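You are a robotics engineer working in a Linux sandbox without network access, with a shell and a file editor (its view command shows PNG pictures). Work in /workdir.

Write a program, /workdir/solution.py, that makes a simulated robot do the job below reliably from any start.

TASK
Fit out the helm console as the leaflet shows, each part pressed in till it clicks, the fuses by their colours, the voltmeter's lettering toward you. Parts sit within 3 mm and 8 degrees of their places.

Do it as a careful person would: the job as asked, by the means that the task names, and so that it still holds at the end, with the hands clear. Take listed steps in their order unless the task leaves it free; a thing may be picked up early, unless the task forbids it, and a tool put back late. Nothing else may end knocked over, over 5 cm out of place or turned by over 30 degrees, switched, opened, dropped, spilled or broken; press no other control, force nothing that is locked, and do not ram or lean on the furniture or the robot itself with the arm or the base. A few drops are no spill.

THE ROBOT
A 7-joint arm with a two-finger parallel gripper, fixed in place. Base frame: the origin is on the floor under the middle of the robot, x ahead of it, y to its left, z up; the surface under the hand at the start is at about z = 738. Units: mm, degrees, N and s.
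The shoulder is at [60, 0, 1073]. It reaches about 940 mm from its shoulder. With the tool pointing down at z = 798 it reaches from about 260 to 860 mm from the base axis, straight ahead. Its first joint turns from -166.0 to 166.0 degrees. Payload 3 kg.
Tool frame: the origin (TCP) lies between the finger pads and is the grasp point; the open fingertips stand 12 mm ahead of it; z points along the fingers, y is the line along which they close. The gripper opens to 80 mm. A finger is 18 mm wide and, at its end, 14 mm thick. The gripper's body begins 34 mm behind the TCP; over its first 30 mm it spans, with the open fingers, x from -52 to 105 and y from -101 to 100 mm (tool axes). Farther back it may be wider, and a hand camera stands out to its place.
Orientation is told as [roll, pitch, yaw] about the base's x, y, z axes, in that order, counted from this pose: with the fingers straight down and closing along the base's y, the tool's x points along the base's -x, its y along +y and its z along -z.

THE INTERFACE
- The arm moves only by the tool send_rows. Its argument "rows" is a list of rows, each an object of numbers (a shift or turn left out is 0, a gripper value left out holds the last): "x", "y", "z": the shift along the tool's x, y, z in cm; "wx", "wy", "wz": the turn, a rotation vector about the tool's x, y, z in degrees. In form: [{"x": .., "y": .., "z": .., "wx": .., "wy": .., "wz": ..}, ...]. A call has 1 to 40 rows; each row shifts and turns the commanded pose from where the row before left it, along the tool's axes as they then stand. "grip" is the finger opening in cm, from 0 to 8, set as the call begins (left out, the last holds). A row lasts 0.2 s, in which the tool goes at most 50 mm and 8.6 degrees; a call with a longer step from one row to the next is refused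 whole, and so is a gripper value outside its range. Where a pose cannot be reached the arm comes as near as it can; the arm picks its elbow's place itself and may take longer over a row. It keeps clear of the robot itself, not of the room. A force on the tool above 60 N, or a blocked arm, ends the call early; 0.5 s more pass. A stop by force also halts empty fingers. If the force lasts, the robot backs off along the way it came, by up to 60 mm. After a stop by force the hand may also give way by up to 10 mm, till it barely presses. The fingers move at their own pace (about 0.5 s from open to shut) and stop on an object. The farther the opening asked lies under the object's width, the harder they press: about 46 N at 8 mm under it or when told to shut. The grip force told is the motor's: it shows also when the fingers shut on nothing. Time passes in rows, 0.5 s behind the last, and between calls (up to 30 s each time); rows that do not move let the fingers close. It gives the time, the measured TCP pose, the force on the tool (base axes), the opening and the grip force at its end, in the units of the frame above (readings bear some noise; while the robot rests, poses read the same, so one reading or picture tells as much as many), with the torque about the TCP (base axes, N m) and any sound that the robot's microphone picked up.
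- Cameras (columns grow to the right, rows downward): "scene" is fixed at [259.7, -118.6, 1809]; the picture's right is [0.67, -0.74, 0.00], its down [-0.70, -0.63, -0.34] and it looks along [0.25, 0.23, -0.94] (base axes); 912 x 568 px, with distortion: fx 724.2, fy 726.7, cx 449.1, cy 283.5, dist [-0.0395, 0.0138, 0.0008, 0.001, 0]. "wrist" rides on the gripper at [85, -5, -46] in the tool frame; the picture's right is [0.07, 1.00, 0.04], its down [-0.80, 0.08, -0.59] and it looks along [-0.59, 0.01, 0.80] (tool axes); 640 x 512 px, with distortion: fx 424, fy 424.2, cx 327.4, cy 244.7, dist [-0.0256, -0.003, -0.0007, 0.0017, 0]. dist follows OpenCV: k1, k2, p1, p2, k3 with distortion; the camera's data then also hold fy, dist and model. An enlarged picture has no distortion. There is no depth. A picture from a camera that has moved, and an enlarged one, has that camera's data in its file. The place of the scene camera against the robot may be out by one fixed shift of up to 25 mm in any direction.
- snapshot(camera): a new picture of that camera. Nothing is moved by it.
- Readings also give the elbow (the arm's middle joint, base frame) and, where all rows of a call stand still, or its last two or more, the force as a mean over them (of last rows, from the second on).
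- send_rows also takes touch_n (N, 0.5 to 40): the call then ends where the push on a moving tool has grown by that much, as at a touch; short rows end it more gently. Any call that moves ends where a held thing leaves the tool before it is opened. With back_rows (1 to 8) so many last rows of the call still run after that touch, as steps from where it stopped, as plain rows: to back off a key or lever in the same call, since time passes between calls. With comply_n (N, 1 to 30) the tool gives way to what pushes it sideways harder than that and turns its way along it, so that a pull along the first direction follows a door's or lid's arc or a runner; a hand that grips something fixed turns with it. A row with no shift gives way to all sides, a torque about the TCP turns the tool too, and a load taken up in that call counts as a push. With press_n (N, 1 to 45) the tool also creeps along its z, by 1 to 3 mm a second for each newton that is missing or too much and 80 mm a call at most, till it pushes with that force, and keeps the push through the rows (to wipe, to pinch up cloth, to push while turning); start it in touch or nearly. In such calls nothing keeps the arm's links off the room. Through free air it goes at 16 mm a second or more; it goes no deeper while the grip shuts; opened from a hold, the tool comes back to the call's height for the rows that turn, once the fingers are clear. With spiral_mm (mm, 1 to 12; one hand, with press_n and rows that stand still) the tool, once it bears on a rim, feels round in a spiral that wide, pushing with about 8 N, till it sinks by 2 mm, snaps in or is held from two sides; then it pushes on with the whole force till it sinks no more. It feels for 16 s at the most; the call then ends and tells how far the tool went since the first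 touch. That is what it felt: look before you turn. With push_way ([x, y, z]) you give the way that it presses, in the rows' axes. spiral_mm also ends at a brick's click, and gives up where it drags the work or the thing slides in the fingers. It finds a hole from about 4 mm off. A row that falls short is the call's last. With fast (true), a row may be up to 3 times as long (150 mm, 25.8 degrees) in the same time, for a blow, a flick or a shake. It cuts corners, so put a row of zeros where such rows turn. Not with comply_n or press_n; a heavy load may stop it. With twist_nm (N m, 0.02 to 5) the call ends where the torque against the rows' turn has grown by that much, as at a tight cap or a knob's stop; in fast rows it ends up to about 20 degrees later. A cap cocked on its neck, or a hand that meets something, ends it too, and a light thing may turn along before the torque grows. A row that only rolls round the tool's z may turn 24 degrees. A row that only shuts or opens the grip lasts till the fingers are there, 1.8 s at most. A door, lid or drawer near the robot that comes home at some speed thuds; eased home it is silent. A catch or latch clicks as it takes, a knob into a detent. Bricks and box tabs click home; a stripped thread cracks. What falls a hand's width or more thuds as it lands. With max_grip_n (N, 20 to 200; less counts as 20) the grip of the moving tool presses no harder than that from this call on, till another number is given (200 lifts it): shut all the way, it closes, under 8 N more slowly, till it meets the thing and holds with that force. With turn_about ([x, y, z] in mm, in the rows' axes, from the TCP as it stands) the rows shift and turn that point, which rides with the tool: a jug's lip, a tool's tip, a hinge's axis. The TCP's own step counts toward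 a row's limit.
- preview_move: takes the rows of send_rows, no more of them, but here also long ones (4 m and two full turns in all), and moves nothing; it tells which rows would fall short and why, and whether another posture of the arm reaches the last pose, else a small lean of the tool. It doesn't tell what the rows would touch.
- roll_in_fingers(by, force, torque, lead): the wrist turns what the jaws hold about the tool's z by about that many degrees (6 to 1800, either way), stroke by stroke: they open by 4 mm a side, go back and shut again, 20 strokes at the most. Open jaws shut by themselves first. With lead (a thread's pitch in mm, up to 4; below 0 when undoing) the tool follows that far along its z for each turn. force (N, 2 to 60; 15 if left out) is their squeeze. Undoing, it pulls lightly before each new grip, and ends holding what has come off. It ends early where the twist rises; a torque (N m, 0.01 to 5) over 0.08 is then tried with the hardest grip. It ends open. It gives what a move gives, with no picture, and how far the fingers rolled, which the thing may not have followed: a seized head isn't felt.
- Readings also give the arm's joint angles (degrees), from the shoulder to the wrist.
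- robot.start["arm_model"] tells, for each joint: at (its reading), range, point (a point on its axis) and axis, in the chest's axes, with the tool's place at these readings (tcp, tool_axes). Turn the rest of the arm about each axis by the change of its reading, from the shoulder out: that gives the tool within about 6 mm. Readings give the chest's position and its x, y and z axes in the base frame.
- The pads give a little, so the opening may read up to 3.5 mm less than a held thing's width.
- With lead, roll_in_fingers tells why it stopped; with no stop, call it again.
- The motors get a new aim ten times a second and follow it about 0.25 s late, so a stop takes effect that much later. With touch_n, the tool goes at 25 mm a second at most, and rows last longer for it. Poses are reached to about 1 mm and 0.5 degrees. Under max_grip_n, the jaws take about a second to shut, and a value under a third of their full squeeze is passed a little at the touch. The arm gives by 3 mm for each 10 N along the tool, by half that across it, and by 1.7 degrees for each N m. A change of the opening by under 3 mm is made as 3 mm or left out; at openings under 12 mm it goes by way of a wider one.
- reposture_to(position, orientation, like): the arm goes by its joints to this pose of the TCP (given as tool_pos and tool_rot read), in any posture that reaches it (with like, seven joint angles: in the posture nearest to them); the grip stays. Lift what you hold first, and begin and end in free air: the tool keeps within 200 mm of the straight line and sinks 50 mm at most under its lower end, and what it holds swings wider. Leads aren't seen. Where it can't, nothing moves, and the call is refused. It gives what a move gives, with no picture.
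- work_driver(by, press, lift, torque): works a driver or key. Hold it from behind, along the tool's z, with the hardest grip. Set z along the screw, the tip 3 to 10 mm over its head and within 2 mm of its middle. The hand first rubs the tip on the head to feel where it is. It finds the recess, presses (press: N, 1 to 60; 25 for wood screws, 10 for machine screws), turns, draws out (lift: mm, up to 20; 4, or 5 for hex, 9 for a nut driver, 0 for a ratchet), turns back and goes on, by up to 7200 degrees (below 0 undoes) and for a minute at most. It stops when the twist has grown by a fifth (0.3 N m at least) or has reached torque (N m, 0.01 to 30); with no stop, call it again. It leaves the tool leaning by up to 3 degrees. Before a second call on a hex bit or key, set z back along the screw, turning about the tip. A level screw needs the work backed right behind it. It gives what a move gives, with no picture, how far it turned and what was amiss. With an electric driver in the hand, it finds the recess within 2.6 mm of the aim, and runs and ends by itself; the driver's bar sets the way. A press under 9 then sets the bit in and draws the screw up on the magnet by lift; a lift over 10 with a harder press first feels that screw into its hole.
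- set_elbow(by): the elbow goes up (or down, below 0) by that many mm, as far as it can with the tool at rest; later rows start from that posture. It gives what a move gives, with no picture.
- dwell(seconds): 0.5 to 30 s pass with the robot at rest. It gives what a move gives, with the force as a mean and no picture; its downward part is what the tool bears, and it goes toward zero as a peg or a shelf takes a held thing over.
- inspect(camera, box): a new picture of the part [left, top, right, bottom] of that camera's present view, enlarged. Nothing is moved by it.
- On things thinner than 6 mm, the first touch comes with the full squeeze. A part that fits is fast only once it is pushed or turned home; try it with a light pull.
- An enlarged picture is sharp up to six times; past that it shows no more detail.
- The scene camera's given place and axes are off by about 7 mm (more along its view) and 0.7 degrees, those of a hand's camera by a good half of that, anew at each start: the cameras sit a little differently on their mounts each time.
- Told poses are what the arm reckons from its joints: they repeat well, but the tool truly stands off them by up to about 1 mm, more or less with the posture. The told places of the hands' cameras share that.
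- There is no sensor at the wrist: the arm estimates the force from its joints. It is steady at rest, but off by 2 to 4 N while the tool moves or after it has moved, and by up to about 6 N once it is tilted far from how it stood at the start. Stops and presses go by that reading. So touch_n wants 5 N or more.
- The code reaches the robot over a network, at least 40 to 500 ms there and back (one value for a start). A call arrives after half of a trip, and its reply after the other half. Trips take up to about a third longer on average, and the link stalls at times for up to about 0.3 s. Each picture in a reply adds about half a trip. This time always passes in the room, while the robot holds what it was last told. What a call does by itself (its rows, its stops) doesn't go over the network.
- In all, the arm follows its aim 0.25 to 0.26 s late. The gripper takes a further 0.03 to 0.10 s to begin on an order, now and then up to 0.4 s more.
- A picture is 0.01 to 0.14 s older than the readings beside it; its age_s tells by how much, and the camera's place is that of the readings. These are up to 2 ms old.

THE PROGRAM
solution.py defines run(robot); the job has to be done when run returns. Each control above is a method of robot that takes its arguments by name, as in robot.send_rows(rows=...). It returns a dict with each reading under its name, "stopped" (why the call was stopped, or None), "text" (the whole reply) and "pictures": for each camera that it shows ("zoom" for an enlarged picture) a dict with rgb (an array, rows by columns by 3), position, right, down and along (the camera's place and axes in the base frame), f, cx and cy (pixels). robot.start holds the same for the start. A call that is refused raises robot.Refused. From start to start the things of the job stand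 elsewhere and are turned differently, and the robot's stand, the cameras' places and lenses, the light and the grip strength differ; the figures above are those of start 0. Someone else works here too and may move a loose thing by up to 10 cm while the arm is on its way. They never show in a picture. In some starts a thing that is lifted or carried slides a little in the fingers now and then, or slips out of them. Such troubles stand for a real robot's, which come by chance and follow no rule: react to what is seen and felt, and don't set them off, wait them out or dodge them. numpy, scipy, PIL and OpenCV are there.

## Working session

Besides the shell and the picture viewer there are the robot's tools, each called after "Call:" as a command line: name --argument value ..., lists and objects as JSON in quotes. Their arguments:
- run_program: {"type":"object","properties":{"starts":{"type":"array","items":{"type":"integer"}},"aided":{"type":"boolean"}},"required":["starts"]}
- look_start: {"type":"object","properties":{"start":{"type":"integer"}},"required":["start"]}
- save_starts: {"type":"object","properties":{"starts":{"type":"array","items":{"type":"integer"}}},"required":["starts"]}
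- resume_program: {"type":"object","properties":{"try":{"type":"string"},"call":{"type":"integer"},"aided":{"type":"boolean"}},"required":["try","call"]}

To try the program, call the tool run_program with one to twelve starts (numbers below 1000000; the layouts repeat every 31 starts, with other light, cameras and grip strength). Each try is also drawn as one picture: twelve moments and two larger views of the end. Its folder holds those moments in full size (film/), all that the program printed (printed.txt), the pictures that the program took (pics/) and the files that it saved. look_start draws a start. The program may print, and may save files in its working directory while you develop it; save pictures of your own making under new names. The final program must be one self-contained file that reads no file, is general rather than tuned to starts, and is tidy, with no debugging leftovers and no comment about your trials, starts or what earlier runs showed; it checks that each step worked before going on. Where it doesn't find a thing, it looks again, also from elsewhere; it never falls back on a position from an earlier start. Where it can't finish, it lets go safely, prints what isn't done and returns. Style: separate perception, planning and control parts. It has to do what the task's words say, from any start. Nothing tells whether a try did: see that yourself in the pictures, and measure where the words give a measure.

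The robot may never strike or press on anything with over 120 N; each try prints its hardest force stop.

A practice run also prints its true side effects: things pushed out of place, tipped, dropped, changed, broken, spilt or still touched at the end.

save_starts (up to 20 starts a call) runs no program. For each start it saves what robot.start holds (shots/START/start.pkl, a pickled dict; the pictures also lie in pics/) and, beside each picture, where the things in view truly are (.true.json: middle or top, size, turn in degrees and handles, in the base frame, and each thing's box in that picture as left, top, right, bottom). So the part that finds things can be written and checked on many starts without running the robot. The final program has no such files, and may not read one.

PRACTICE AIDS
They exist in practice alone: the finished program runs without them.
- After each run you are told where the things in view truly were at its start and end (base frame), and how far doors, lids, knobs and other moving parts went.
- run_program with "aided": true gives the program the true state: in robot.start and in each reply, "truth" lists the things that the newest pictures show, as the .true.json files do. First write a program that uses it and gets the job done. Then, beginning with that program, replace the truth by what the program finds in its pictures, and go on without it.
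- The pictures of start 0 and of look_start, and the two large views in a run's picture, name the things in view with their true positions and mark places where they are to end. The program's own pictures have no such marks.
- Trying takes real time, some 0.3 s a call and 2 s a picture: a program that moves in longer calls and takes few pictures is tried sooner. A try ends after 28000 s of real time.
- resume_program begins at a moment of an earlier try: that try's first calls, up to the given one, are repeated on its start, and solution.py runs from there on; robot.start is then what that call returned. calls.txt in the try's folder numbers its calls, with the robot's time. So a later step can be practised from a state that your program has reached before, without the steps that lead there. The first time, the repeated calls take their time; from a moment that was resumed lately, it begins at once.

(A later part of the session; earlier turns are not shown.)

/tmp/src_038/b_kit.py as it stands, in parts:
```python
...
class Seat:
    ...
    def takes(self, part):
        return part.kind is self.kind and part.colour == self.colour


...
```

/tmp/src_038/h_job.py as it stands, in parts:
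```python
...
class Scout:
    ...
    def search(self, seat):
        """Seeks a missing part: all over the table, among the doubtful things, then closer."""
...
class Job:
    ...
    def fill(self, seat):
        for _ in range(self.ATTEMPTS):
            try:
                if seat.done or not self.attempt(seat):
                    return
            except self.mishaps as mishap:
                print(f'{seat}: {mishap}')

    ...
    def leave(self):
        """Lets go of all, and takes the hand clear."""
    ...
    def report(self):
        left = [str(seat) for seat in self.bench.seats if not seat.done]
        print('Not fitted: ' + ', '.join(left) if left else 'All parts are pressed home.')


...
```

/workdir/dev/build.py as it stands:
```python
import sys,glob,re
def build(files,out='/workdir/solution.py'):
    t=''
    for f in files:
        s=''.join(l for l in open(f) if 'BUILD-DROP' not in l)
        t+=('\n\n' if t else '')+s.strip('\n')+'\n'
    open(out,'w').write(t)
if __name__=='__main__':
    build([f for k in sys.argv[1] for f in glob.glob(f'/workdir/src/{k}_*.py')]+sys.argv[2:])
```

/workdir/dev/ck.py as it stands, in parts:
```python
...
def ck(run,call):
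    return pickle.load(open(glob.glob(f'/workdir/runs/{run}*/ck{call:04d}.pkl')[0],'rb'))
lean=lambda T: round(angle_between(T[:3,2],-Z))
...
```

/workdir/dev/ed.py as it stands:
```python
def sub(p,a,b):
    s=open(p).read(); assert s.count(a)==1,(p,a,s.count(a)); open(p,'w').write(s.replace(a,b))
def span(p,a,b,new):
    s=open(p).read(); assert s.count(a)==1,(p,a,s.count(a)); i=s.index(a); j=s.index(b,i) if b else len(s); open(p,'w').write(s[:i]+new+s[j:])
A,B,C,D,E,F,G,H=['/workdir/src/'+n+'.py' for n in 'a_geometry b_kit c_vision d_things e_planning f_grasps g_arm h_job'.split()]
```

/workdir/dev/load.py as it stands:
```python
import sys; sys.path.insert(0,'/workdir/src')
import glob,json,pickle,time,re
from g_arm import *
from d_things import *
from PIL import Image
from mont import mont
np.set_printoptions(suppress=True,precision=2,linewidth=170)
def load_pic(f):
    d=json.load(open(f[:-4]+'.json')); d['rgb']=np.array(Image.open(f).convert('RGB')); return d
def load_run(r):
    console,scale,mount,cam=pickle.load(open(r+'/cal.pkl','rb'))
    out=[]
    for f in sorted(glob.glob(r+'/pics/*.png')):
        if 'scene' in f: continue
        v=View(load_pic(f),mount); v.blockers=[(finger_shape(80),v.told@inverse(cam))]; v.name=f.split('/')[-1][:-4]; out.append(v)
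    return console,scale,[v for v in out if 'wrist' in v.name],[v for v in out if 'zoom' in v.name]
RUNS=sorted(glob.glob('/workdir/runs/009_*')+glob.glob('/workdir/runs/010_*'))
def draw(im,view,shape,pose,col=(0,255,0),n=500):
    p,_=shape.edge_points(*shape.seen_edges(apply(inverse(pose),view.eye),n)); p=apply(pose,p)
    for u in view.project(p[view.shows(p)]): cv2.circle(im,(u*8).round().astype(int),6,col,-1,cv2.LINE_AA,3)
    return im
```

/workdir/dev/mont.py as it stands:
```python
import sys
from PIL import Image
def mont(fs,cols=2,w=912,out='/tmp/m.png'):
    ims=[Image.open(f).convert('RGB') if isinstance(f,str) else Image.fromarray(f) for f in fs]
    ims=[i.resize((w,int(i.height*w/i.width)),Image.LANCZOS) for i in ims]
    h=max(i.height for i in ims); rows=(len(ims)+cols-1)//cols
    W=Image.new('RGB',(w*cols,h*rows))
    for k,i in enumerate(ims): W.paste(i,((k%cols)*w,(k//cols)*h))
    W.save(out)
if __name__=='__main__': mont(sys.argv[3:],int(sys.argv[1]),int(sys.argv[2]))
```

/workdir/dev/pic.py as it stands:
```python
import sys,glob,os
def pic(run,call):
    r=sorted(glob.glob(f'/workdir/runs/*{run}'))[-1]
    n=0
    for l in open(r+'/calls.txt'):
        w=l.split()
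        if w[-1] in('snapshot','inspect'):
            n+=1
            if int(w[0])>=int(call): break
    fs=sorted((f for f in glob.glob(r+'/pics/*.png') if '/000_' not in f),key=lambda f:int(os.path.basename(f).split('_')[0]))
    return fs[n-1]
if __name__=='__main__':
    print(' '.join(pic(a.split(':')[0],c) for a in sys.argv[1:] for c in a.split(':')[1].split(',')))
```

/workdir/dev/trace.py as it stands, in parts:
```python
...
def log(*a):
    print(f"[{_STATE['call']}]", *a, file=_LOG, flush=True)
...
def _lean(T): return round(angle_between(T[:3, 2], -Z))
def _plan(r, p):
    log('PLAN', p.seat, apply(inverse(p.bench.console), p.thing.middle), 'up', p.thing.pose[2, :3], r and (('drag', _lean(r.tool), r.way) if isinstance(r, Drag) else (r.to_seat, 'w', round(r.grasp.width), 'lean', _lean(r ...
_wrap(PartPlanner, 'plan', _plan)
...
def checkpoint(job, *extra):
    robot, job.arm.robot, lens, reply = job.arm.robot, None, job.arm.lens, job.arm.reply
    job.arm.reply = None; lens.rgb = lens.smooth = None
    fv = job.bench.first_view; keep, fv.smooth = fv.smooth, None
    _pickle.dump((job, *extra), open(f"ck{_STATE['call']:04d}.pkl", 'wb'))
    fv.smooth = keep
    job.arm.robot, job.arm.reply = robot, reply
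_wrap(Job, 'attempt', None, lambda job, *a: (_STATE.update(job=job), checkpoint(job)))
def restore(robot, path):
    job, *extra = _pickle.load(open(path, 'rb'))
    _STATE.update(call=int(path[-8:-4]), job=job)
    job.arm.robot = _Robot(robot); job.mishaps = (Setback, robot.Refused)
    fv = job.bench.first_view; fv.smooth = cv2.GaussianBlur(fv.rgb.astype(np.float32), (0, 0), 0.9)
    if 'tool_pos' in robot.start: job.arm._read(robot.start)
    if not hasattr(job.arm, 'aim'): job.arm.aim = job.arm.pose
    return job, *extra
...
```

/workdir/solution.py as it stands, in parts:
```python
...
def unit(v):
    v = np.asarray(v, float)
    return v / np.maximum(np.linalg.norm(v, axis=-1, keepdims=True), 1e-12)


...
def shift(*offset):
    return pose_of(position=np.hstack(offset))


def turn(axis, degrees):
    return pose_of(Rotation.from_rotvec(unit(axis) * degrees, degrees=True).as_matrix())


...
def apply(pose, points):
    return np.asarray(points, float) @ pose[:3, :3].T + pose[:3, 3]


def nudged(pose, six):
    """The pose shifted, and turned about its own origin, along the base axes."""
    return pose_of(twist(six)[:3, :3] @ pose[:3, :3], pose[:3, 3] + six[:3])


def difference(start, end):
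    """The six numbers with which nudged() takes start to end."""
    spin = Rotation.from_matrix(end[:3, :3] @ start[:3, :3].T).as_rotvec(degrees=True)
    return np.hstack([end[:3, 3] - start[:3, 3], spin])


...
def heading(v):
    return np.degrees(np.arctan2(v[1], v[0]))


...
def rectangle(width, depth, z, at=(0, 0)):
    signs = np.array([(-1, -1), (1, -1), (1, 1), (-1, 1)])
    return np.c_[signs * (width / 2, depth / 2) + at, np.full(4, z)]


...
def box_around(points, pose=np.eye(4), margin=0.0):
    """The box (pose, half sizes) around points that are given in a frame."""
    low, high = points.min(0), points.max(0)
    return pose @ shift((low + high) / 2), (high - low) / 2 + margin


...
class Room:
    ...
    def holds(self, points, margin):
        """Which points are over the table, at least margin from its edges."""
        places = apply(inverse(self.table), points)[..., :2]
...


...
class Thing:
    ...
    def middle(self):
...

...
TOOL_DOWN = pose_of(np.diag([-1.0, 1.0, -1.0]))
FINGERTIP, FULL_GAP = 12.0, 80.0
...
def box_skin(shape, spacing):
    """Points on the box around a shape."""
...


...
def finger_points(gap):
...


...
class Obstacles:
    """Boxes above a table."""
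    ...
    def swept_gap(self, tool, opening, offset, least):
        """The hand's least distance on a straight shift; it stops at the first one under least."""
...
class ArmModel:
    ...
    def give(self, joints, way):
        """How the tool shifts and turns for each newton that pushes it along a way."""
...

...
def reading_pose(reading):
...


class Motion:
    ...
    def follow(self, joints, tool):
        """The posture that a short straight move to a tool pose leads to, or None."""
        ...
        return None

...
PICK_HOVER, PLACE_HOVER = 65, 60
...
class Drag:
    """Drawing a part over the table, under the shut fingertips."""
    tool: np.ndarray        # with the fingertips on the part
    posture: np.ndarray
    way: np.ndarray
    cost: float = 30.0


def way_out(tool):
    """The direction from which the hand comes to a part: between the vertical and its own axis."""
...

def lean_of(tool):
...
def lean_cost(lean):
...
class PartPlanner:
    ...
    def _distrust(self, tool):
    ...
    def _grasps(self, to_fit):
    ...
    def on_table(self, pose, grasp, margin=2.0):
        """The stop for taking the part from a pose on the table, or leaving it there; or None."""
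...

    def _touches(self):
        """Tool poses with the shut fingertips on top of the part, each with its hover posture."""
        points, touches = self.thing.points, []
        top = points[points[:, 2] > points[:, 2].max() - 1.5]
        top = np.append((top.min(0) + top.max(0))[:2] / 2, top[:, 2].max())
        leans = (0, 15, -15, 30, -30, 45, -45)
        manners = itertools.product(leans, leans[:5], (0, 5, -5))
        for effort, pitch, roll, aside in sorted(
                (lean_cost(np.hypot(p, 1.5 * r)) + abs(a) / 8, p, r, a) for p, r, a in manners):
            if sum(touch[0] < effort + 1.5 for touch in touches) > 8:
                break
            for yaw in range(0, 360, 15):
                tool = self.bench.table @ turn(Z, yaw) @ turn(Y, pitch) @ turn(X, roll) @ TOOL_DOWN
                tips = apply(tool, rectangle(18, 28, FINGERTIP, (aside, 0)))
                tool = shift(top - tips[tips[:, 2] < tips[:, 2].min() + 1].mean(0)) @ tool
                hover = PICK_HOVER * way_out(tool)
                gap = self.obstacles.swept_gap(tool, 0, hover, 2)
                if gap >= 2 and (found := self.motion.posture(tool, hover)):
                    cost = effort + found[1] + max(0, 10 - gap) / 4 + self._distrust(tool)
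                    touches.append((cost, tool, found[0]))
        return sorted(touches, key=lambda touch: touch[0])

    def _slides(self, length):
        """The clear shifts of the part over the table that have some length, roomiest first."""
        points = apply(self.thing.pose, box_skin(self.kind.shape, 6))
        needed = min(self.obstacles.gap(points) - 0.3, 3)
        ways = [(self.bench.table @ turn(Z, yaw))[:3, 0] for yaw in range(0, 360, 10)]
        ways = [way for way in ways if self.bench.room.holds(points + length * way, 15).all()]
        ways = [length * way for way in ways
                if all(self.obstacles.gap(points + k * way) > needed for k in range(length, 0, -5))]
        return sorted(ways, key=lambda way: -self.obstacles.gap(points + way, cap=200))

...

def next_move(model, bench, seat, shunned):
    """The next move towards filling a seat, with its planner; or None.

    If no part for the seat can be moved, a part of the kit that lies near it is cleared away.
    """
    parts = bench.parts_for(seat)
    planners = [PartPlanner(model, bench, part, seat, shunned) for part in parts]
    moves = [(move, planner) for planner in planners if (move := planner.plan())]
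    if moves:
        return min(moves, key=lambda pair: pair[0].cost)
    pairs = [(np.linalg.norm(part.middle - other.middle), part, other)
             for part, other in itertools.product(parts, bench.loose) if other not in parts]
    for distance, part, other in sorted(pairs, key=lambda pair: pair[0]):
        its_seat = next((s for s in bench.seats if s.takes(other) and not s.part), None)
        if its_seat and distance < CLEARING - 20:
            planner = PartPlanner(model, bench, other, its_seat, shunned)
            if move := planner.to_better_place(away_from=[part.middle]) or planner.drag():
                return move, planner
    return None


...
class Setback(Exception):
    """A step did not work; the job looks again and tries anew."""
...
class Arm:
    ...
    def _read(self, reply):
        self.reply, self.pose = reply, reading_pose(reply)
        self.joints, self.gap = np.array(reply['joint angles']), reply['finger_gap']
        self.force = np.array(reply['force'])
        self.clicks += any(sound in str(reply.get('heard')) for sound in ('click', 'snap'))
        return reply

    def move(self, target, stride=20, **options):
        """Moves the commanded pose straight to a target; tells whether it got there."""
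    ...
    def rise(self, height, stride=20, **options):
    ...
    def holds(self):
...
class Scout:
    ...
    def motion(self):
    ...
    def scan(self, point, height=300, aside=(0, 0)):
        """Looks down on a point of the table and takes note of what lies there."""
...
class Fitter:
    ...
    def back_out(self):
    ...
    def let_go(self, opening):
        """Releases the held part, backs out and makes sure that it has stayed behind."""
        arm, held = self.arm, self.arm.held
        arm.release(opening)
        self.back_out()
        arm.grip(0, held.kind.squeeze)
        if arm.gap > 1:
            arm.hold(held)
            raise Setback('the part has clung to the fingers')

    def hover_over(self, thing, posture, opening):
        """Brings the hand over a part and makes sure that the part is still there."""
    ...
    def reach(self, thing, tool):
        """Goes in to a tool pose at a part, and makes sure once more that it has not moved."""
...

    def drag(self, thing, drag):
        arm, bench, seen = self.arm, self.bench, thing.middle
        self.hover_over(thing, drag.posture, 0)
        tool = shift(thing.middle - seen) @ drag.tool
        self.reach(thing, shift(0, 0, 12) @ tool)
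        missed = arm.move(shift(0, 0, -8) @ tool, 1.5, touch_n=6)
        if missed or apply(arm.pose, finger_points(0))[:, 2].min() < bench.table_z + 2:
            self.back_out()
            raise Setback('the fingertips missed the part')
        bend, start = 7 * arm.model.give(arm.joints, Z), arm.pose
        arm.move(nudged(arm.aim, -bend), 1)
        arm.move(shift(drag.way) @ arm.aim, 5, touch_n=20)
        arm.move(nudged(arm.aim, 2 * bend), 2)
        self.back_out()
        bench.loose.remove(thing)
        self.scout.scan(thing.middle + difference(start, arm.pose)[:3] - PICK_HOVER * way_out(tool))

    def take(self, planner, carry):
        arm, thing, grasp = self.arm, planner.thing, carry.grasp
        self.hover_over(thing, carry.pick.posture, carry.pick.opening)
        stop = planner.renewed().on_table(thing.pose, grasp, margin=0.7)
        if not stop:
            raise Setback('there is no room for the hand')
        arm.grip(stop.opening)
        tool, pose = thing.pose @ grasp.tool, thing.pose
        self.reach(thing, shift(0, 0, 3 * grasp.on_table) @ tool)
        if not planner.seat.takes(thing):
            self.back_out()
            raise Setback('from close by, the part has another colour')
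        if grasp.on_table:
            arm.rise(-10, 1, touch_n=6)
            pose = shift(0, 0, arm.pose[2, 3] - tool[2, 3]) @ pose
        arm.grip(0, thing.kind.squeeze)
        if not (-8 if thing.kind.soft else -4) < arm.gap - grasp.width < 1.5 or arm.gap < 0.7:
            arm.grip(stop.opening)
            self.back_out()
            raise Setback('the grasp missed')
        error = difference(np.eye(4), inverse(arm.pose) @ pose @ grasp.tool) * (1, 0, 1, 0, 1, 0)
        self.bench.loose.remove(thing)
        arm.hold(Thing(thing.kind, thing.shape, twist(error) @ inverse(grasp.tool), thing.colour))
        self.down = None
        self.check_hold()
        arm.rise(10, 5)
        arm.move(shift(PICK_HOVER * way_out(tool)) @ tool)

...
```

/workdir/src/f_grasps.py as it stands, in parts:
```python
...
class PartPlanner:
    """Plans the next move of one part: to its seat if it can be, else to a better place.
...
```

```bash
cd /workdir; sed -n 448,464p runs/038_start213/log.txt | cut -c1-170; sed -n 500,515p runs/038_start213/log.txt | cut -c1-170; echo; W=160 dev/lg 038_start208 478 537;  W=160 dev/lg 038_start208 573 598;  W=160 dev/lg 038_start208 639 654; python3 dev/pic.py 038_start213:386,389,396 038_start208:630,634,638
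```

```text
[383] PLAN clear cover [266.9 196.  -23.8] up [-0. -0.  1.] ('drag', 21, array([-38.7,  45.9,   0. ])) 10.6 s
[383] BEGIN drag
[384]     send {'grip': 0.0} [ 580.8 -430.   869.1] F [-1.5 -0.1 -1.3] gap 0.0  
[385]     repo  [ 388.6 -769.9  841.9] F [ 0.2  1.7 -1.1] gap 0.0  
[387] CONFIRM cover True [-0.7  0.5  0.   0.  -0.  -0.3]
[388]     send {'touch_n': 8} [ 391.  -775.3  814.5] F [-1.1  0.7  1.1] gap 0.0  
[389]     send {'touch_n': 7} [ 392.6 -778.9  790.3] F [ 1.6  0.9 -1.6] gap 0.0  
[390] CONFIRM cover True [-0.1  0.   0.   0.  -0.   0.1]
[391]     send {'touch_n': 6} [ 392.6 -779.2  777.6] F [0.5 0.9 2.7] gap 0.0 stopped in row 13: touch 
[392]     send  [ 392.6 -778.9  776.3] F [ 1.5 -3.5  7.3] gap 0.0  
[393]     send {'touch_n': 20} [ 383.6 -766.   777. ] F [0.6 2.3 5.3] gap 0.0 stopped in row 5: touch 
[394]     send  [ 384.4 -768.3  786.8] F [ 0.5  1.6 -1.3] gap 0.0  
[395]     send  [ 379.  -756.1  849.9] F [ 1.8  0.9 -2.7] gap 0.0  
[395] SCAN [265.9 180.1 -15.4] ()
[396]     repo  [ 347.6 -694.4  945.9] F [ 0.7  0.  -1. ] gap 0.0  
[398] ADD clear cover [268.2 197.3 -23.8] 1.68 [-0.  0.  1.]
[398] END drag None
[429] PLAN clear cover [273.  201.3 -23.8] up [-0. -0.  1.] ('drag', 30, array([-38.7,  45.9,   0. ])) 13.6 s
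[429] BEGIN drag
[430]     send {'grip': 0.0} [ 304.7 -698.5  950.1] F [-0.3 -1.4  0.1] gap 0.0  
[431]     repo  [ 385.1 -763.4  838.5] F [-0.5  0.3  0. ] gap 0.0  
[433] CONFIRM cover True [-0.   0.1  0.   0.   0.  -0. ]
[434]     send {'touch_n': 8} [ 388.6 -772.9  812.3] F [ 1.2  0.9 -0.3] gap 0.0  
[435]     send {'touch_n': 7} [ 392.4 -779.1  787. ] F [ 2.8  1.5 -0.4] gap 0.0  
[436] CONFIRM cover True [-0.   0.1  0.  -0.   0.  -0. ]
[437]     send {'touch_n': 6} [ 392.7 -779.   775.9] F [0.6 1.3 2.8] gap 0.0 stopped in row 13: touch 
[438]     send  [ 392.7 -778.9  775.8] F [1.3 0.3 8.2] gap 0.0  
[439]     send {'touch_n': 20} [ 352.7 -731.6  770.2] F [ 1.7  2.1 -1.2] gap 0.0  
[440]     send  [ 353.7 -733.8  781.1] F [ 1.2  0.4 -1.5] gap 0.0  
[441]     send  [ 346.  -718.7  843.3] F [ 3.2  1.2 -1. ] gap 0.0  
[441] SCAN [274.  141.2 -19.2] ()
[442]     repo  [ 304.4 -701.   950.2] F [ 0.9 -0.9 -1.1] gap 0.0  
[444] ADD clear cover [274.6 201.8 -23.8] 1.66 [-0. -0.  1.]

[478] send [652.8 42.3 821.7] F [2.6 -0.7 5.5] gap 28.8 
[479] send [652.5 42.3 821.3] F [2. -0.8 7.2] gap 28.8 
[480] send [652.5 42.2 821.] F [3.2 -1.5 9.6] gap 28.8 
[481] send [652.6 42.3 821.1] F [2. -1.6 1.5] gap 28.8 
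[481] TAP relay [651.7 42.9 814.] below rim 3.9
[482] send [652.7 42.3 821.1] F [0.1 -1.8 6.6] gap 28.8 
[483] send [652.6 42.2 821.1] F [0.9 -2.6 10.7] gap 28.8 
[484] send [652.5 42. 820.5] F [2.3 -0.8 12.] gap 28.8 
[485] send [652.5 41.9 820.3] F [1.4 -2.6 15.2] gap 28.8 
[486] send [652.7 41.8 818.2] F [3.7 -0.8 11.] gap 28.8 
[487] send [652.8 41.8 818.2] F [1.4 -1.9 11.6] gap 28.8 
[488] send [652.8 41.8 818.2] F [0.5 -2. 14.2] gap 28.8 
[489] send [652.7 41.8 817.9] F [2. -0.9 15.7] gap 28.8 
[490] send [652.7 41.8 817.7] F [1. -0.7 18.2] gap 28.8 
[491] send [652.9 41.7 817.6] F [1.1 -0.7 20.6] gap 28.8 
[492] send [652.8 41.7 817.4] F [2.2 -1.5 22.8] gap 28.8 
[493] send [652.8 41.7 817.1] F [1.4 -1.4 25.] gap 28.8 
[494] send [652.8 41.7 817.1] F [1.1 -1.4 25.7] gap 28.8 
[495] send [653. 41.6 816.6] F [0.7 -1.6 27.1] gap 28.8 
[496] send [652.9 41.3 813.9] F [3.8 -3.5 25.7] gap 28.8 
[497] send [652.8 41.1 813.7] F [3.1 -3.8 27.6] gap 28.8 
[498] send [653. 40.5 811.1] F [5. -4.3 24.3] gap 28.8 
[499] send [653.1 40.5 811.1] F [-0.1 -5.7 1.3] gap 28.8 
[500] send {'grip': 3.47} [653.1 40.7 811.8] F [-1.9 0. -1.1] gap 34.9 
[501] send [651.7 10.3 865.4] F [-0.1 1.5 1.] gap 34.9 
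[502] send {'grip': 0.0} [652. 9.7 866.1] F [0.3 2.2 0.1] gap 0.0 
[502] END insert None
[502] BEGIN press
[502] HOME [653.2 45.2 835.] black relay press
[503] send {'grip': 0.0} [652. 9.7 866.1] F [0.3 2.2 0.1] gap 0.0 
[504] repo [651.6 10. 912.5] F [-2.2 0.1 -1.9] gap 0.0 
[505] repo [653.3 45.4 895.5] F [0.9 3.1 -0.1] gap 0.0 
[506] CONSOLE [0.6 -0.3 0.4]
[507] send {'touch_n': 8} [653.4 45. 851.] F [1. 2.5 1.4] gap 0.0 
[508] send {'touch_n': 7} [653.4 45.9 838.6] F [0.5 1.3 -0.2] gap 0.0 @ 12: touch 
[509] send [652.5 45.5 838.5] F [0.3 3.3 5.6] gap 0.0 
[510] send [652.8 46.4 838.3] F [1.5 3.1 9.5] gap 0.0 
[511] send [652.8 46.9 838.1] F [1.7 3.1 13.5] gap 0.0 
[512] send [652.6 46.8 838.1] F [1. 4.3 18.9] gap 0.0 
[513] send [652.7 46.9 837.6] F [1. 2.9 24.7] gap 0.0 
[514] send [652.4 46.9 837.1] F [2.4 3. 29.5] gap 0.0 
[515] send [652.7 47. 836.7] F [2.9 3.6 32.8] gap 0.0 
[516] send [652.7 46.6 833.5] F [-0.2 2.8 2.3] gap 0.0 @ 3: the force on the tool passed its limit at 82 N (the readings are from after the stop) {'heard': 'sna
[517] send [653.1 44.6 833.2] F [-0.3 2.7 2.] gap 0.0 
[518] send {'grip': 0.0} [653.2 44.7 833.2] F [-0.3 2.4 1.7] gap 0.0 
[519] send [653.2 45.5 897.7] F [-0.8 -0.2 -1.] gap 0.0 
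[519] END press None
[519] BEGIN press
[519] HOME [653.2 45.2 835.] black relay press
[520] send {'grip': 0.0} [653.2 45.4 897.4] F [-0.7 0. -0.9] gap 0.0 
[521] repo [653.4 45.4 895.1] F [-0.1 1.2 -0.8] gap 0.0 
[522] CONSOLE [0.7 -0.2 0.3]
[523] send {'touch_n': 8} [653.1 45.2 850.1] F [-0.6 0.6 1.3] gap 0.0 
[524] send {'touch_n': 7} [653.5 45.1 833.9] F [0.8 1.3 1.9] gap 0.0 
[525] send [652.6 45.6 833.3] F [1.6 3.3 5.1] gap 0.3 
[526] send [652.6 45.6 833.2] F [-0.2 3.2 9.1] gap 0.3 
[527] send [652.8 45.6 833.2] F [0.2 3.5 14.1] gap 0.0 
[528] send [652.7 45.6 833.2] F [0.8 2.3 17.6] gap 0.0 
[529] send [652.7 45.6 833.2] F [1.2 3.6 21.1] gap 0.0 
[530] send [652.7 45.6 833.2] F [1.6 2.2 24.6] gap 0.0 
[531] send [652.7 45.6 833.2] F [-0.8 1.9 29.2] gap 0.0 
[532] send [652.7 45.6 833.2] F [1.1 1.9 34.] gap 0.0 
[533] send [652.7 45.6 833.2] F [2.8 2. 38.9] gap 0.0 
[534] send [652.7 45.6 833.2] F [1.9 1.9 41.3] gap 0.0 
[535] send [652.3 45.3 833.3] F [1. 1.5 2.3] gap 0.0 
[536] send {'grip': 0.0} [652.5 45.5 833.3] F [1. 1. 1.8] gap 0.0 
[537] send [652.7 44.7 898.3] F [-0.4 1.6 0.2] gap 0.0 
[537] END press None
[537] SEAT black relay True
[537] PLAN black relay [-198.7 110.5 -27.1] up [-1. -0. 0.] (False, 'w', 29, 'lean', 10, 10, 'cost', ([0.2, 0.3, 0. , 6.4]), 'proud', 0.0) 1.6 s
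[537] BEGIN take
[573] INHAND [0.4 -0.1 0.1 -0.1 0. 0.] origin [-0.1 0.3 0.3] 0.94
[573] HOME [654.3 -11.7 813.4] black relay lean 61 proud 0.0 entry 11.0
[574] send {'touch_n': 9} [654.9 -11.7 832.6] F [-1. 1.6 0.2] gap 28.8 
[575] send {'touch_n': 7} [654. -11.6 823.2] F [-2.1 1.3 1.5] gap 28.8 @ 9: touch 
[576] send [654.1 -11.9 822.7] F [-1.8 1.4 4.2] gap 28.8 
[577] send [654.1 -11.8 821.5] F [-3.1 1.5 8.5] gap 28.8 
[578] send [654.1 -11.4 820.9] F [-3. 1. 13.9] gap 28.8 
[579] send [654. -11.4 820.9] F [-2.2 2.1 16.3] gap 28.8 
[580] send [653.9 -11.8 821.5] F [-5.4 2.4 5.7] gap 28.8 
[580] TAP relay [654.3 -11.7 813.4] below rim 2.9
[581] send [654. -11.7 821.1] F [-3.6 1.2 10.3] gap 28.8 
[582] send [654. -11.6 820.8] F [-2.2 2.3 15.1] gap 28.8 
[583] send [653.8 -11.6 818.6] F [-2.2 1.5 14.6] gap 28.8 
[584] send [653.8 -11.7 818.2] F [-3.2 1.6 18.9] gap 28.8 
[585] send [653.9 -12.1 817.8] F [-1.9 1.8 21.] gap 28.8 
[586] send [653.9 -12.4 817.5] F [-3.6 1.3 25.5] gap 28.8 
[587] send [653.8 -12.9 816.5] F [-1.7 0.5 27.] gap 28.8 
[588] send [654. -14. 811.4] F [2.9 -1. 19.1] gap 28.8 
[589] send [654.1 -14.1 811.4] F [-0.7 -0.6 24.6] gap 28.8 
[590] send [654. -14.2 811.] F [-0.2 -1.5 28.3] gap 28.8 
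[591] send [653.8 -14.8 809.] F [1.6 -2.4 27.8] gap 28.8 
[592] send [653.8 -14.6 809.2] F [-0.6 -0.9 3.2] gap 28.8 
[593] send {'grip': 3.47} [653.7 -14.6 809.3] F [0. 1.1 -0.6] gap 34.9 
[594] send [654.8 -45.9 863.6] F [-0.4 1.4 -1.5] gap 34.9 
[595] send {'grip': 0.0} [654.5 -45.9 863.5] F [-0.4 1.5 -1.9] gap 0.0 
[595] END insert None
[595] BEGIN press
[595] HOME [653.7 -8.5 835.] black relay press
[596] send {'grip': 0.0} [654.5 -45.8 863.5] F [-0.5 1.5 -1.9] gap 0.0 
[597] repo [653.1 -8.8 895.2] F [-0.6 -0.3 -1.7] gap 0.0 
[598] CONSOLE [-0.5 1.9 0.]
[639] ADD red switch grip [-427. 228.9 -26.7] 1.89 [0.7 -0. 0.7]
[639] PLAN red switch grip [-427. 228.9 -26.7] up [0.7 -0. 0.7] None 19.9 s
[639] BEGIN drag
[640] send {'grip': 0.0} [706.6 447.8 954.1] F [-0.1 2.3 -1.7] gap 0.0 
[641] repo [799.1 434.6 849.4] F [-1.5 -0.7 -0.9] gap 0.0 
[643] CONFIRM rocker True [-2.9 -0.8 -0. 0. 0. -0.4]
[644] send {'touch_n': 8} [806.3 439.3 822.5] F [-1.2 1.1 0.7] gap 0.0 
[645] send {'touch_n': 7} [812.5 443. 799.1] F [-0.3 0. 2.1] gap 0.0 
[646] CONFIRM rocker True [0.2 0.1 -0. -0. -0. 0.2]
[647] send {'touch_n': 6} [813.5 444. 783.9] F [0.6 1.2 0.4] gap 0.0 @ 14: touch 
[648] send [813.3 443.3 783.3] F [-2. 1.7 9.4] gap 0.0 
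[649] send {'touch_n': 20} [782.9 436.5 777.6] F [0.3 0.5 0.4] gap 0.0 
[650] send [784.1 438.2 788.6] F [-1.6 -0.8 -0.7] gap 0.0 
[651] send [767.5 429. 851.4] F [-0.5 1.1 -2.1] gap 0.0 
[651] SCAN [-325.3 204.5 -24.] ()
[652] repo [732.6 400.9 954.7] F [0.8 3. -0.8] gap 0.0 
[654] ADD black rocker [-333.8 236.5 -29.2] 1.79 [1. -0. 0.1]
[654] END drag None
[654] PLAN red switch grip [-427. 228.9 -26.7] up [0.7 -0. 0.7] None 20.2 s
[654] BEGIN drag
/workdir/runs/038_start213/pics/435_wrist.png /workdir/runs/038_start213/pics/440_zoom.png /workdir/runs/038_start213/pics/447_wrist.png /workdir/runs/038_start208/pics/686_wrist.png /workdir/runs/038_start208/pics/691_zoom.png /workdir/runs/038_start208/pics/694_wrist.png
```

View /tmp/m.png

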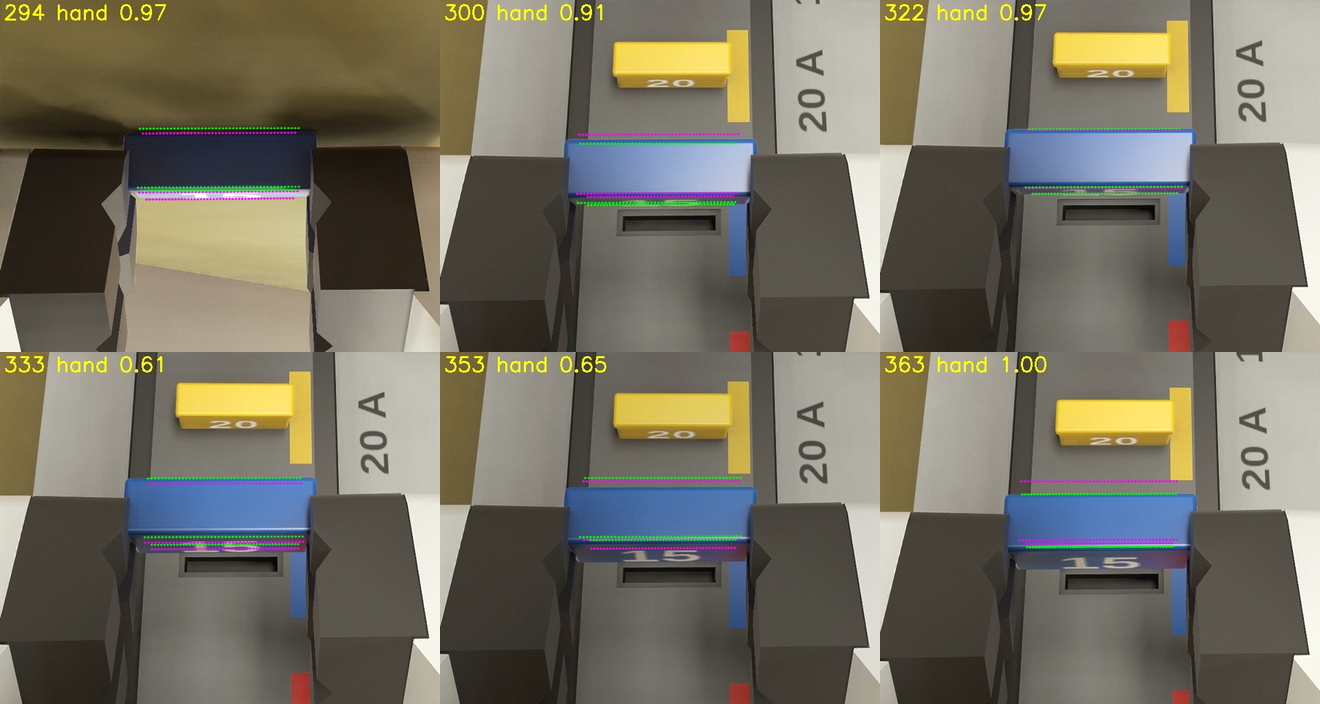

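```bash
cd /workdir; python3 dev/mont.py 3 500 $(python3 dev/pic.py 038_start213:386,390,397 038_start208:630,635,638)
```

```text
(no output)
```

View /tmp/m.png

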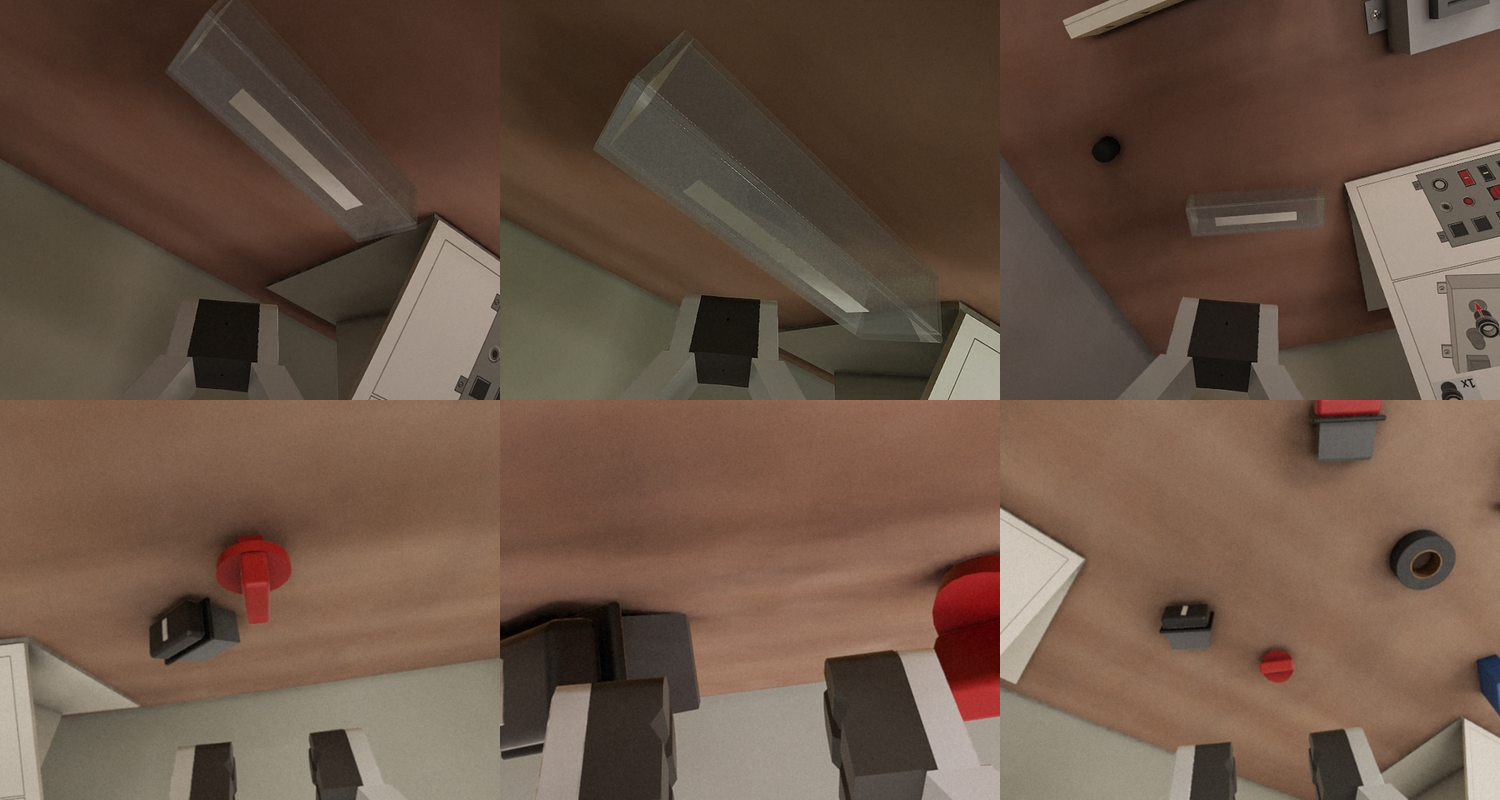

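```bash
cd /workdir; python3 - <<'EOF'
import re,glob
import numpy as np
V=lambda s: np.array([float(x) for x in re.findall(r'-?[\d.]+',s)])
for f in sorted(glob.glob('runs/0[123]*_start*/log.txt')):
    L=open(f).read().split('\n')
    plan=None; res=[]
    for i,l in enumerate(L):
        m=re.search(r"PLAN (.*?) \[(.*?)\] up .*\('drag', (\d+), array\((.*?)\)",l)
        if m: plan=(m[1],V(m[2]),int(m[3]),np.linalg.norm(V(m[4])))
        if 'BEGIN drag' in l: adds=[]
        m=re.search(r"ADD (.*?) \[(.*?)\]",l)
        if m and plan:
            try: adds.append((m[1],V(m[2])))
            except NameError: pass
        if 'END drag' in l and plan:
            d=[round(np.linalg.norm(p-plan[1])) for n,p in adds if n==plan[0]]
            res.append(f"{plan[0].split()[-1]} l{plan[2]} {plan[3]:.0f}->{d}"); plan=None
    if res: print(f[5:-8],len(res),res[:5])
print()
for f in sorted(glob.glob('runs/0[23]*_start*/log.txt')):
    for l in open(f):
        m=re.search(r'passed its limit at (\d+)',l)
        if m and int(m[1])>63: print(f[5:-8],m[1],'snap' in l, re.search(r'gap \S+',l)[0], 'touch' in l)
print()
for f in sorted(glob.glob('runs/026_start*/log.txt')+glob.glob('runs/03[178]_start*/log.txt')):
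    L=open(f).read().split('\n'); out=[]
    for i,l in enumerate(L):
        if 'SETBACK the part has moved' in l or 'not as it was seen' in l:
            sc=next((V(re.search(r'SCAN \[(.*?)\]',x)[1]) for x in L[i:i+4] if 'SCAN' in x),None)
            if sc is None: continue
            adds=[]
            for x in L[i:i+14]:
                if 'PLAN' in x: break
                m=re.search(r"ADD (.*?) \[(.*?)\]",x)
                if m: adds.append((round(np.linalg.norm(V(m[2])-sc)),m[1]))
            if adds and min(adds)[0]<10: out.append((l[:5],l[-6:],min(adds)))
    if out: print(f[5:-8],out)
EOF
```

```text
023_start155 1 ['fuse l0 100->[104]']
023_start156 2 ['cover l30 30->[29]', 'rocker l0 30->[27]']
025_start157 1 ['fuse l0 60->[66]']
025_start159 2 ['cover l0 30->[30]', 'rocker l47 100->[99]']
025_start161 1 ['fuse l0 100->[101]']
026_start163 2 ['cover l15 60->[60]', 'rocker l0 30->[30]']
026_start164 1 ['grip l15 30->[12]']
026_start166 2 ['fuse l33 60->[60]', 'rocker l0 240->[235]']
026_start167 1 ['cover l0 160->[159]']
026_start168 1 ['rocker l0 30->[28]']
026_start172 1 ['relay l0 160->[159]']
026_start173 1 ['cover l15 60->[59]']
026_start174 1 ['rocker l45 100->[100]']
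028_start177 1 ['rocker l45 100->[91]']
028_start178 3 ['fuse l0 30->[30]', 'fuse l0 100->[10]', 'fuse l0 100->[100]']
030_start175 12 ['fuse l0 30->[29]', 'fuse l0 30->[36]', 'fuse l0 30->[26]', 'fuse l0 30->[47]', 'fuse l0 30->[18]']
030_start182 1 ['cover l21 60->[57]']
030_start183 1 ['fuse l0 30->[8]']
030_start184 2 ['fuse l33 60->[60]', 'fuse l0 30->[29]']
030_start185 2 ['rocker l0 240->[234]', 'rocker l15 100->[93]']
031_start188 1 ['fuse l0 60->[62]']
031_start190 2 ['cover l0 30->[29]', 'rocker l47 100->[100]']
031_start192 1 ['fuse l0 60->[61]']
031_start193 1 ['fuse l0 160->[158]']
031_start194 2 ['cover l15 60->[59]', 'rocker l0 30->[21]']
031_start195 1 ['grip l15 30->[13]']
031_start196 1 ['cover l0 30->[28]']
031_start197 2 ['fuse l15 60->[56]', 'rocker l0 240->[236]']
034_start188 1 ['fuse l0 60->[64]']
037_start187 2 ['cover l30 30->[23]', 'relay l0 60->[60]']
037_start188 1 ['fuse l0 60->[65]']
037_start198 1 ['cover l0 160->[155]']
038_start203 1 ['relay l0 100->[99]']
038_start204 1 ['cover l15 60->[60]']
038_start205 2 ['rocker l47 100->[52]', 'rocker l0 30->[1, 31]']
038_start206 1 ['cover l0 60->[59]']
038_start209 2 ['fuse l0 60->[59]', 'fuse l0 100->[100]']
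038_start213 16 ['cover l21 60->[2]', 'cover l21 60->[4]', 'cover l21 60->[3]', 'cover l30 60->[2]', 'cover l30 60->[3]']

025_start162 68 False gap 17.9 False
026_start174 69 True gap 20.9 False
038_start208 82 True gap 0.0 False

026_start163 [('[376]', ' moved', (1, 'clear cover')), ('[732]', ' moved', (1, 'black rocker'))]
026_start164 [('[203]', 's seen', (2, 'yellow fuse')), ('[501]', ' moved', (1, 'red switch grip')), ('[719]', ' moved', (1, 'black rocker')), ('[731]', ' moved', (0, 'black rocker'))]
026_start169 [('[950]', ' moved', (2, 'black rocker'))]
026_start170 [('[742]', ' moved', (1, 'black rocker')), ('[754]', ' moved', (1, 'black rocker'))]
026_start171 [('[748]', 's seen', (4, 'black rocker'))]
031_start192 [('[637]', 's seen', (0, 'black rocker')), ('[748]', 's seen', (0, 'black rocker'))]
031_start193 [('[539]', ' moved', (0, 'clear cover'))]
031_start195 [('[732]', ' moved', (0, 'red switch grip'))]
031_start197 [('[742]', 's seen', (6, 'black rocker'))]
037_start187 [('[609]', ' moved', (6, 'black relay'))]
038_start203 [('[492]', ' moved', (2, 'black relay')), ('[540]', 's seen', (5, 'black relay')), ('[899]', ' moved', (1, 'red rocker'))]
038_start205 [('[502]', ' moved', (0, 'black relay'))]
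038_start208 [('[693]', ' moved', (3, 'black rocker')), ('[705]', ' moved', (4, 'black rocker')), ('[717]', ' moved', (4, 'black rocker')), ('[729]', ' moved', (4, 'black rocker'))]
038_start209 [('[758]', 's seen', (1, 'black rocker'))]
```

```bash
cd /workdir/dev; cat rs; python3 - <<'EOF'
from ed import *
sub(F,'''    """Drawing a part over the table, under the shut fingertips."""
    tool: np.ndarray        # with the fingertips on the part
    posture: np.ndarray
    way: np.ndarray
''','''    """Drawing a part over the table with the shut fingertips."""
    tool: np.ndarray
    posture: np.ndarray
    way: np.ndarray
    rakes: bool             # the fingertips stand behind the part, not on it
''')
span(F,'''    def _touches(self):''','''    def _slides(self''','''    def _behind(self, tool, bearing):
        """A tool pose on top of the part, lowered behind it for raking it towards a bearing."""
        thing = self.thing
        part = Obstacles(0, [box_around(solid, thing.pose) for solid in thing.shape.solids])
        depth = min(np.ptp(thing.points[:, 2]) - 2, 300 / max(lean_of(tool), 10))
        tool, step = shift(0, 0, -depth) @ tool, shift(apply(turn(Z, bearing), -2 * X))
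        while part.swept_gap(tool, 0, PICK_HOVER * way_out(tool), 4) < 4:
            tool = step @ tool
        return tool

    def _touches(self, bearing):
        """Tool poses for raking the part towards a bearing or, if that is None, with the shut
        fingertips on top of it: (cost, pose, hover posture), best first."""
        points, touches = self.thing.points, []
        top = points[points[:, 2] > points[:, 2].max() - 1.5]
        top = np.append((top.min(0) + top.max(0))[:2] / 2, top[:, 2].max())
        leans, asides = (0, 15, -15, 30, -30, 45, -45), (0, 5, -5)
        if bearing is not None:
            top[:2], asides = self.thing.middle[:2], (0,)
        manners = itertools.product(leans, leans[:5], asides)
        for effort, pitch, roll, aside in sorted(
                (lean_cost(np.hypot(p, 1.5 * r)) + abs(a) / 8, p, r, a) for p, r, a in manners):
            if sum(touch[0] < effort + 1.5 for touch in touches) > 8:
                break
            for yaw in range(0, 360, 15):
                tool = self.bench.table @ turn(Z, yaw) @ turn(Y, pitch) @ turn(X, roll) @ TOOL_DOWN
                tips = apply(tool, rectangle(18, 28, FINGERTIP, (aside, 0)))
                tool = shift(top - tips[tips[:, 2] < tips[:, 2].min() + 1].mean(0)) @ tool
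                tool = tool if bearing is None else self._behind(tool, bearing)
                hover = PICK_HOVER * way_out(tool)
                gap = self.obstacles.swept_gap(tool, 0, hover, 2)
                if gap >= 2 and (found := self.motion.posture(tool, hover)):
                    cost = effort + found[1] + max(0, 10 - gap) / 4 + self._distrust(tool)
                    touches.append((cost, tool, found[0]))
        return sorted(touches, key=lambda touch: touch[0])

''')
span(F,'''    def _slides(self''','''def next_move''','''    def _slides(self, length, spacing):
        """The clear shifts of the part over the table that have some length, roomiest first."""
        points = apply(self.thing.pose, box_skin(self.kind.shape, 6))
        needed = min(self.obstacles.gap(points) - 0.3, 3)
        ways = [(self.bench.table @ turn(Z, yaw))[:3, 0] for yaw in range(0, 360, spacing)]
        ways = [way for way in ways if self.bench.room.holds(points + length * way, 15).all()]
        ways = [length * way for way in ways
                if all(self.obstacles.gap(points + k * way) > needed for k in range(length, 0, -5))]
        return sorted(ways, key=lambda way: -self.obstacles.gap(points + way, cap=200))

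    def _drag(self, rakes):
        touches_for, options = functools.cache(self._touches), self._grasps(to_fit=False)[:60]
        if not rakes and not touches_for(None):
            return None
        best, limit, least_effort = None, np.inf, 0
        for length in (30, 60, 100, 160, 240):
            for way in self._slides(length, 30 if rakes else 10):
                pose, taking = shift(way) @ self.thing.pose, np.inf
                for grasp in options:
                    if grasp.cost + 0.3 < min(taking, limit - length / 60 - least_effort):
                        stop = self.on_table(pose, grasp, margin=8)
                        taking = min(taking, grasp.cost + stop.cost) if stop else taking
                cost, bearing = length / 60 + taking, round(heading(way)) if rakes else None
                touches = touches_for(bearing) if cost + least_effort < limit else []
                for effort, tool, posture in touches:
                    if (cost + effort < limit and self.obstacles.swept_gap(tool, 0, way, 2) >= 2
                            and self.motion.follow(posture, shift(way) @ tool) is not None):
                        best, limit = Drag(tool, posture, way, rakes), cost + effort - 0.3
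                        least_effort = touches[0][0]
        return best

    def drag(self):
        """A drag that brings the part to where it can be taken, or None. With each failure at
        the part, the other manner of dragging comes first."""
        if self.thing.holder:
            return None
        failures = sum(np.linalg.norm(tool[:3, 3] - self.thing.middle) < self.kind.shape.radius + 25
                       for tool in self.shunned)
        return self._drag(failures % 2 == 1) or self._drag(failures % 2 == 0)


''')
span(H,'''    def drag(self, thing, drag):''','''    def take(self''','''    def draw(self, way):
        """Sets the fingertips down on the part that lies under them, and draws it along a way."""
        arm = self.arm
        missed = arm.rise(-20, 1.5, touch_n=6)
        if missed or apply(arm.pose, finger_points(0))[:, 2].min() < self.bench.table_z + 2:
            self.back_out()
            raise Setback('the fingertips missed the part')
        bend = 7 * arm.model.give(arm.joints, Z)
        arm.move(nudged(arm.aim, -bend), 1)
        arm.move(shift(way) @ arm.aim, 5, touch_n=20)
        arm.move(nudged(arm.aim, 2 * bend), 2)

    def drag(self, thing, drag):
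        arm, bench, seen = self.arm, self.bench, thing.middle
        self.hover_over(thing, drag.posture, 0)
        tool = shift(thing.middle - seen) @ drag.tool
        if drag.rakes:
            self.reach(thing, tool)
            slack = 5 * unit(drag.way)
            arm.move(shift(drag.way + slack) @ tool, 5, touch_n=15)
            arm.move(shift(-slack) @ arm.aim, 5)
        else:
            self.reach(thing, shift(0, 0, 12) @ tool)
            self.draw(drag.way)
        drawn = difference(tool, arm.pose)[:3]
        self.back_out()
        bench.loose.remove(thing)
        self.scout.scan(thing.middle + drawn)
        if any(other.kind is thing.kind and np.linalg.norm(other.middle - thing.middle) < 12
               for other in bench.loose):
            raise Setback('the part did not come along')

''')
sub(H,"""        arm, held = self.arm, self.arm.held
        for _ in range(4):""","""        held = self.arm.held
        for _ in range(4):""")
sub(G,"self.reply, self.pose = reply, reading_pose(reply)","self.pose = reading_pose(reply)")
sub('trace.py',"""    robot, job.arm.robot, lens, reply = job.arm.robot, None, job.arm.lens, job.arm.reply
    job.arm.reply = None; lens.rgb""","""    robot, job.arm.robot, lens = job.arm.robot, None, job.arm.lens
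    lens.rgb""")
sub('trace.py',"job.arm.robot, job.arm.reply = robot, reply","job.arm.robot = robot")
sub('trace.py',"(('drag', _lean(r.tool), r.way)","(('drag', _lean(r.tool), r.way, r.rakes)")
EOF
cd ..; cat dev/ck.py; dev/rs 038_start213 383; tail -15 solution.py
```

```text
#!/bin/bash
# rs run call : build a solution that resumes the job from a checkpoint
f=$(ls /workdir/runs/$1*/ck$(printf %04d $2).pkl)
cat > /tmp/exp.py <<EOT
def run(robot):
    job, *extra = restore(robot, '$f')
    job.work(); job.leave(); job.report()
    log('cpu', _time.process_time())
EOT
cd /workdir; python3 dev/build.py abcdefgh dev/trace.py /tmp/exp.py
from load import *
import h_job, types
from h_job import *
sys.modules['sol']=h_job
def ck(run,call):
    return pickle.load(open(glob.glob(f'/workdir/runs/{run}*/ck{call:04d}.pkl')[0],'rb'))
lean=lambda T: round(angle_between(T[:3,2],-Z))
class Refused(Exception): pass
    job.arm.robot = _Robot(robot); job.mishaps = (Setback, robot.Refused)
    fv = job.bench.first_view; fv.smooth = cv2.GaussianBlur(fv.rgb.astype(np.float32), (0, 0), 0.9)
    if 'tool_pos' in robot.start: job.arm._read(robot.start)
    if not hasattr(job.arm, 'aim'): job.arm.aim = job.arm.pose
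    return job, *extra
_run = run
def run(robot):
    _run(_Robot(robot))
    log('cpu', _time.process_time())


def run(robot):
    job, *extra = restore(robot, '/workdir/runs/038_start213/ck0383.pkl')
    job.work(); job.leave(); job.report()
    log('cpu', _time.process_time())
```

```bash
cd /workdir/dev; cat > t_rake.py <<'EOF'
from ck import *
import time
for run,call,name in (('038_start213',383,'cover'),('038_start208',639,'rocker'),('038_start209',26,'fuse'),('038_start203',26,'relay')):
    try: job,=ck(run,call)
    except Exception as e: print(run,e); continue
    b=job.bench
    things=sorted([t for t in b.loose if t.kind and t.kind.name==name],key=lambda t:-np.linalg.norm(t.middle[:2]))
    if not things: continue
    t=things[0]; seat=next(s for s in b.seats if s.takes(t))
    p=PartPlanner(job.arm.model,b,t,seat,[])
    for rakes in (False,True):
        t0=time.time(); d=p._drag(rakes)
        print(run,t.middle.round(),rakes,d and (lean(d.tool),(d.tool[:3,3]-t.middle).round(),d.tool[:3,2].round(2),d.way.round()),round(time.time()-t0,1))
EOF
python3 t_rake.py
```

```text
038_start213 [ 393. -769.  748.] False (21, array([  1., -11.,  30.]), array([ 0.15, -0.33, -0.93]), array([-39.,  46.,   0.])) 11.3
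038_start213 [ 393. -769.  748.] True (45, array([ 20., -24.,  21.]), array([ 0.46, -0.54, -0.71]), array([-39.,  46.,   0.])) 8.1
038_start208 list index out of range
038_start209 list index out of range
```

```bash
cd /workdir; cat > /tmp/exp.py <<'EOF'
def run(robot):
    job, *extra = restore(robot, '/workdir/runs/038_start213/ck0383.pkl')
    job.fill(job.bench.steps[1][0]); job.leave(); job.report()
EOF
python3 dev/build.py abcdefgh dev/trace.py /tmp/exp.py; ls runs/038_start208/*.pkl | tail -14
```

```text
runs/038_start208/ck0458.pkl
runs/038_start208/ck0537.pkl
runs/038_start208/ck0557.pkl
runs/038_start208/ck0627.pkl
runs/038_start208/ck0636.pkl
runs/038_start208/ck0654.pkl
runs/038_start208/ck0669.pkl
runs/038_start208/ck0684.pkl
runs/038_start208/ck0693.pkl
runs/038_start208/ck0705.pkl
runs/038_start208/ck0717.pkl
runs/038_start208/ck0729.pkl
runs/038_start208/ck0753.pkl
runs/038_start208/ck0773.pkl
```

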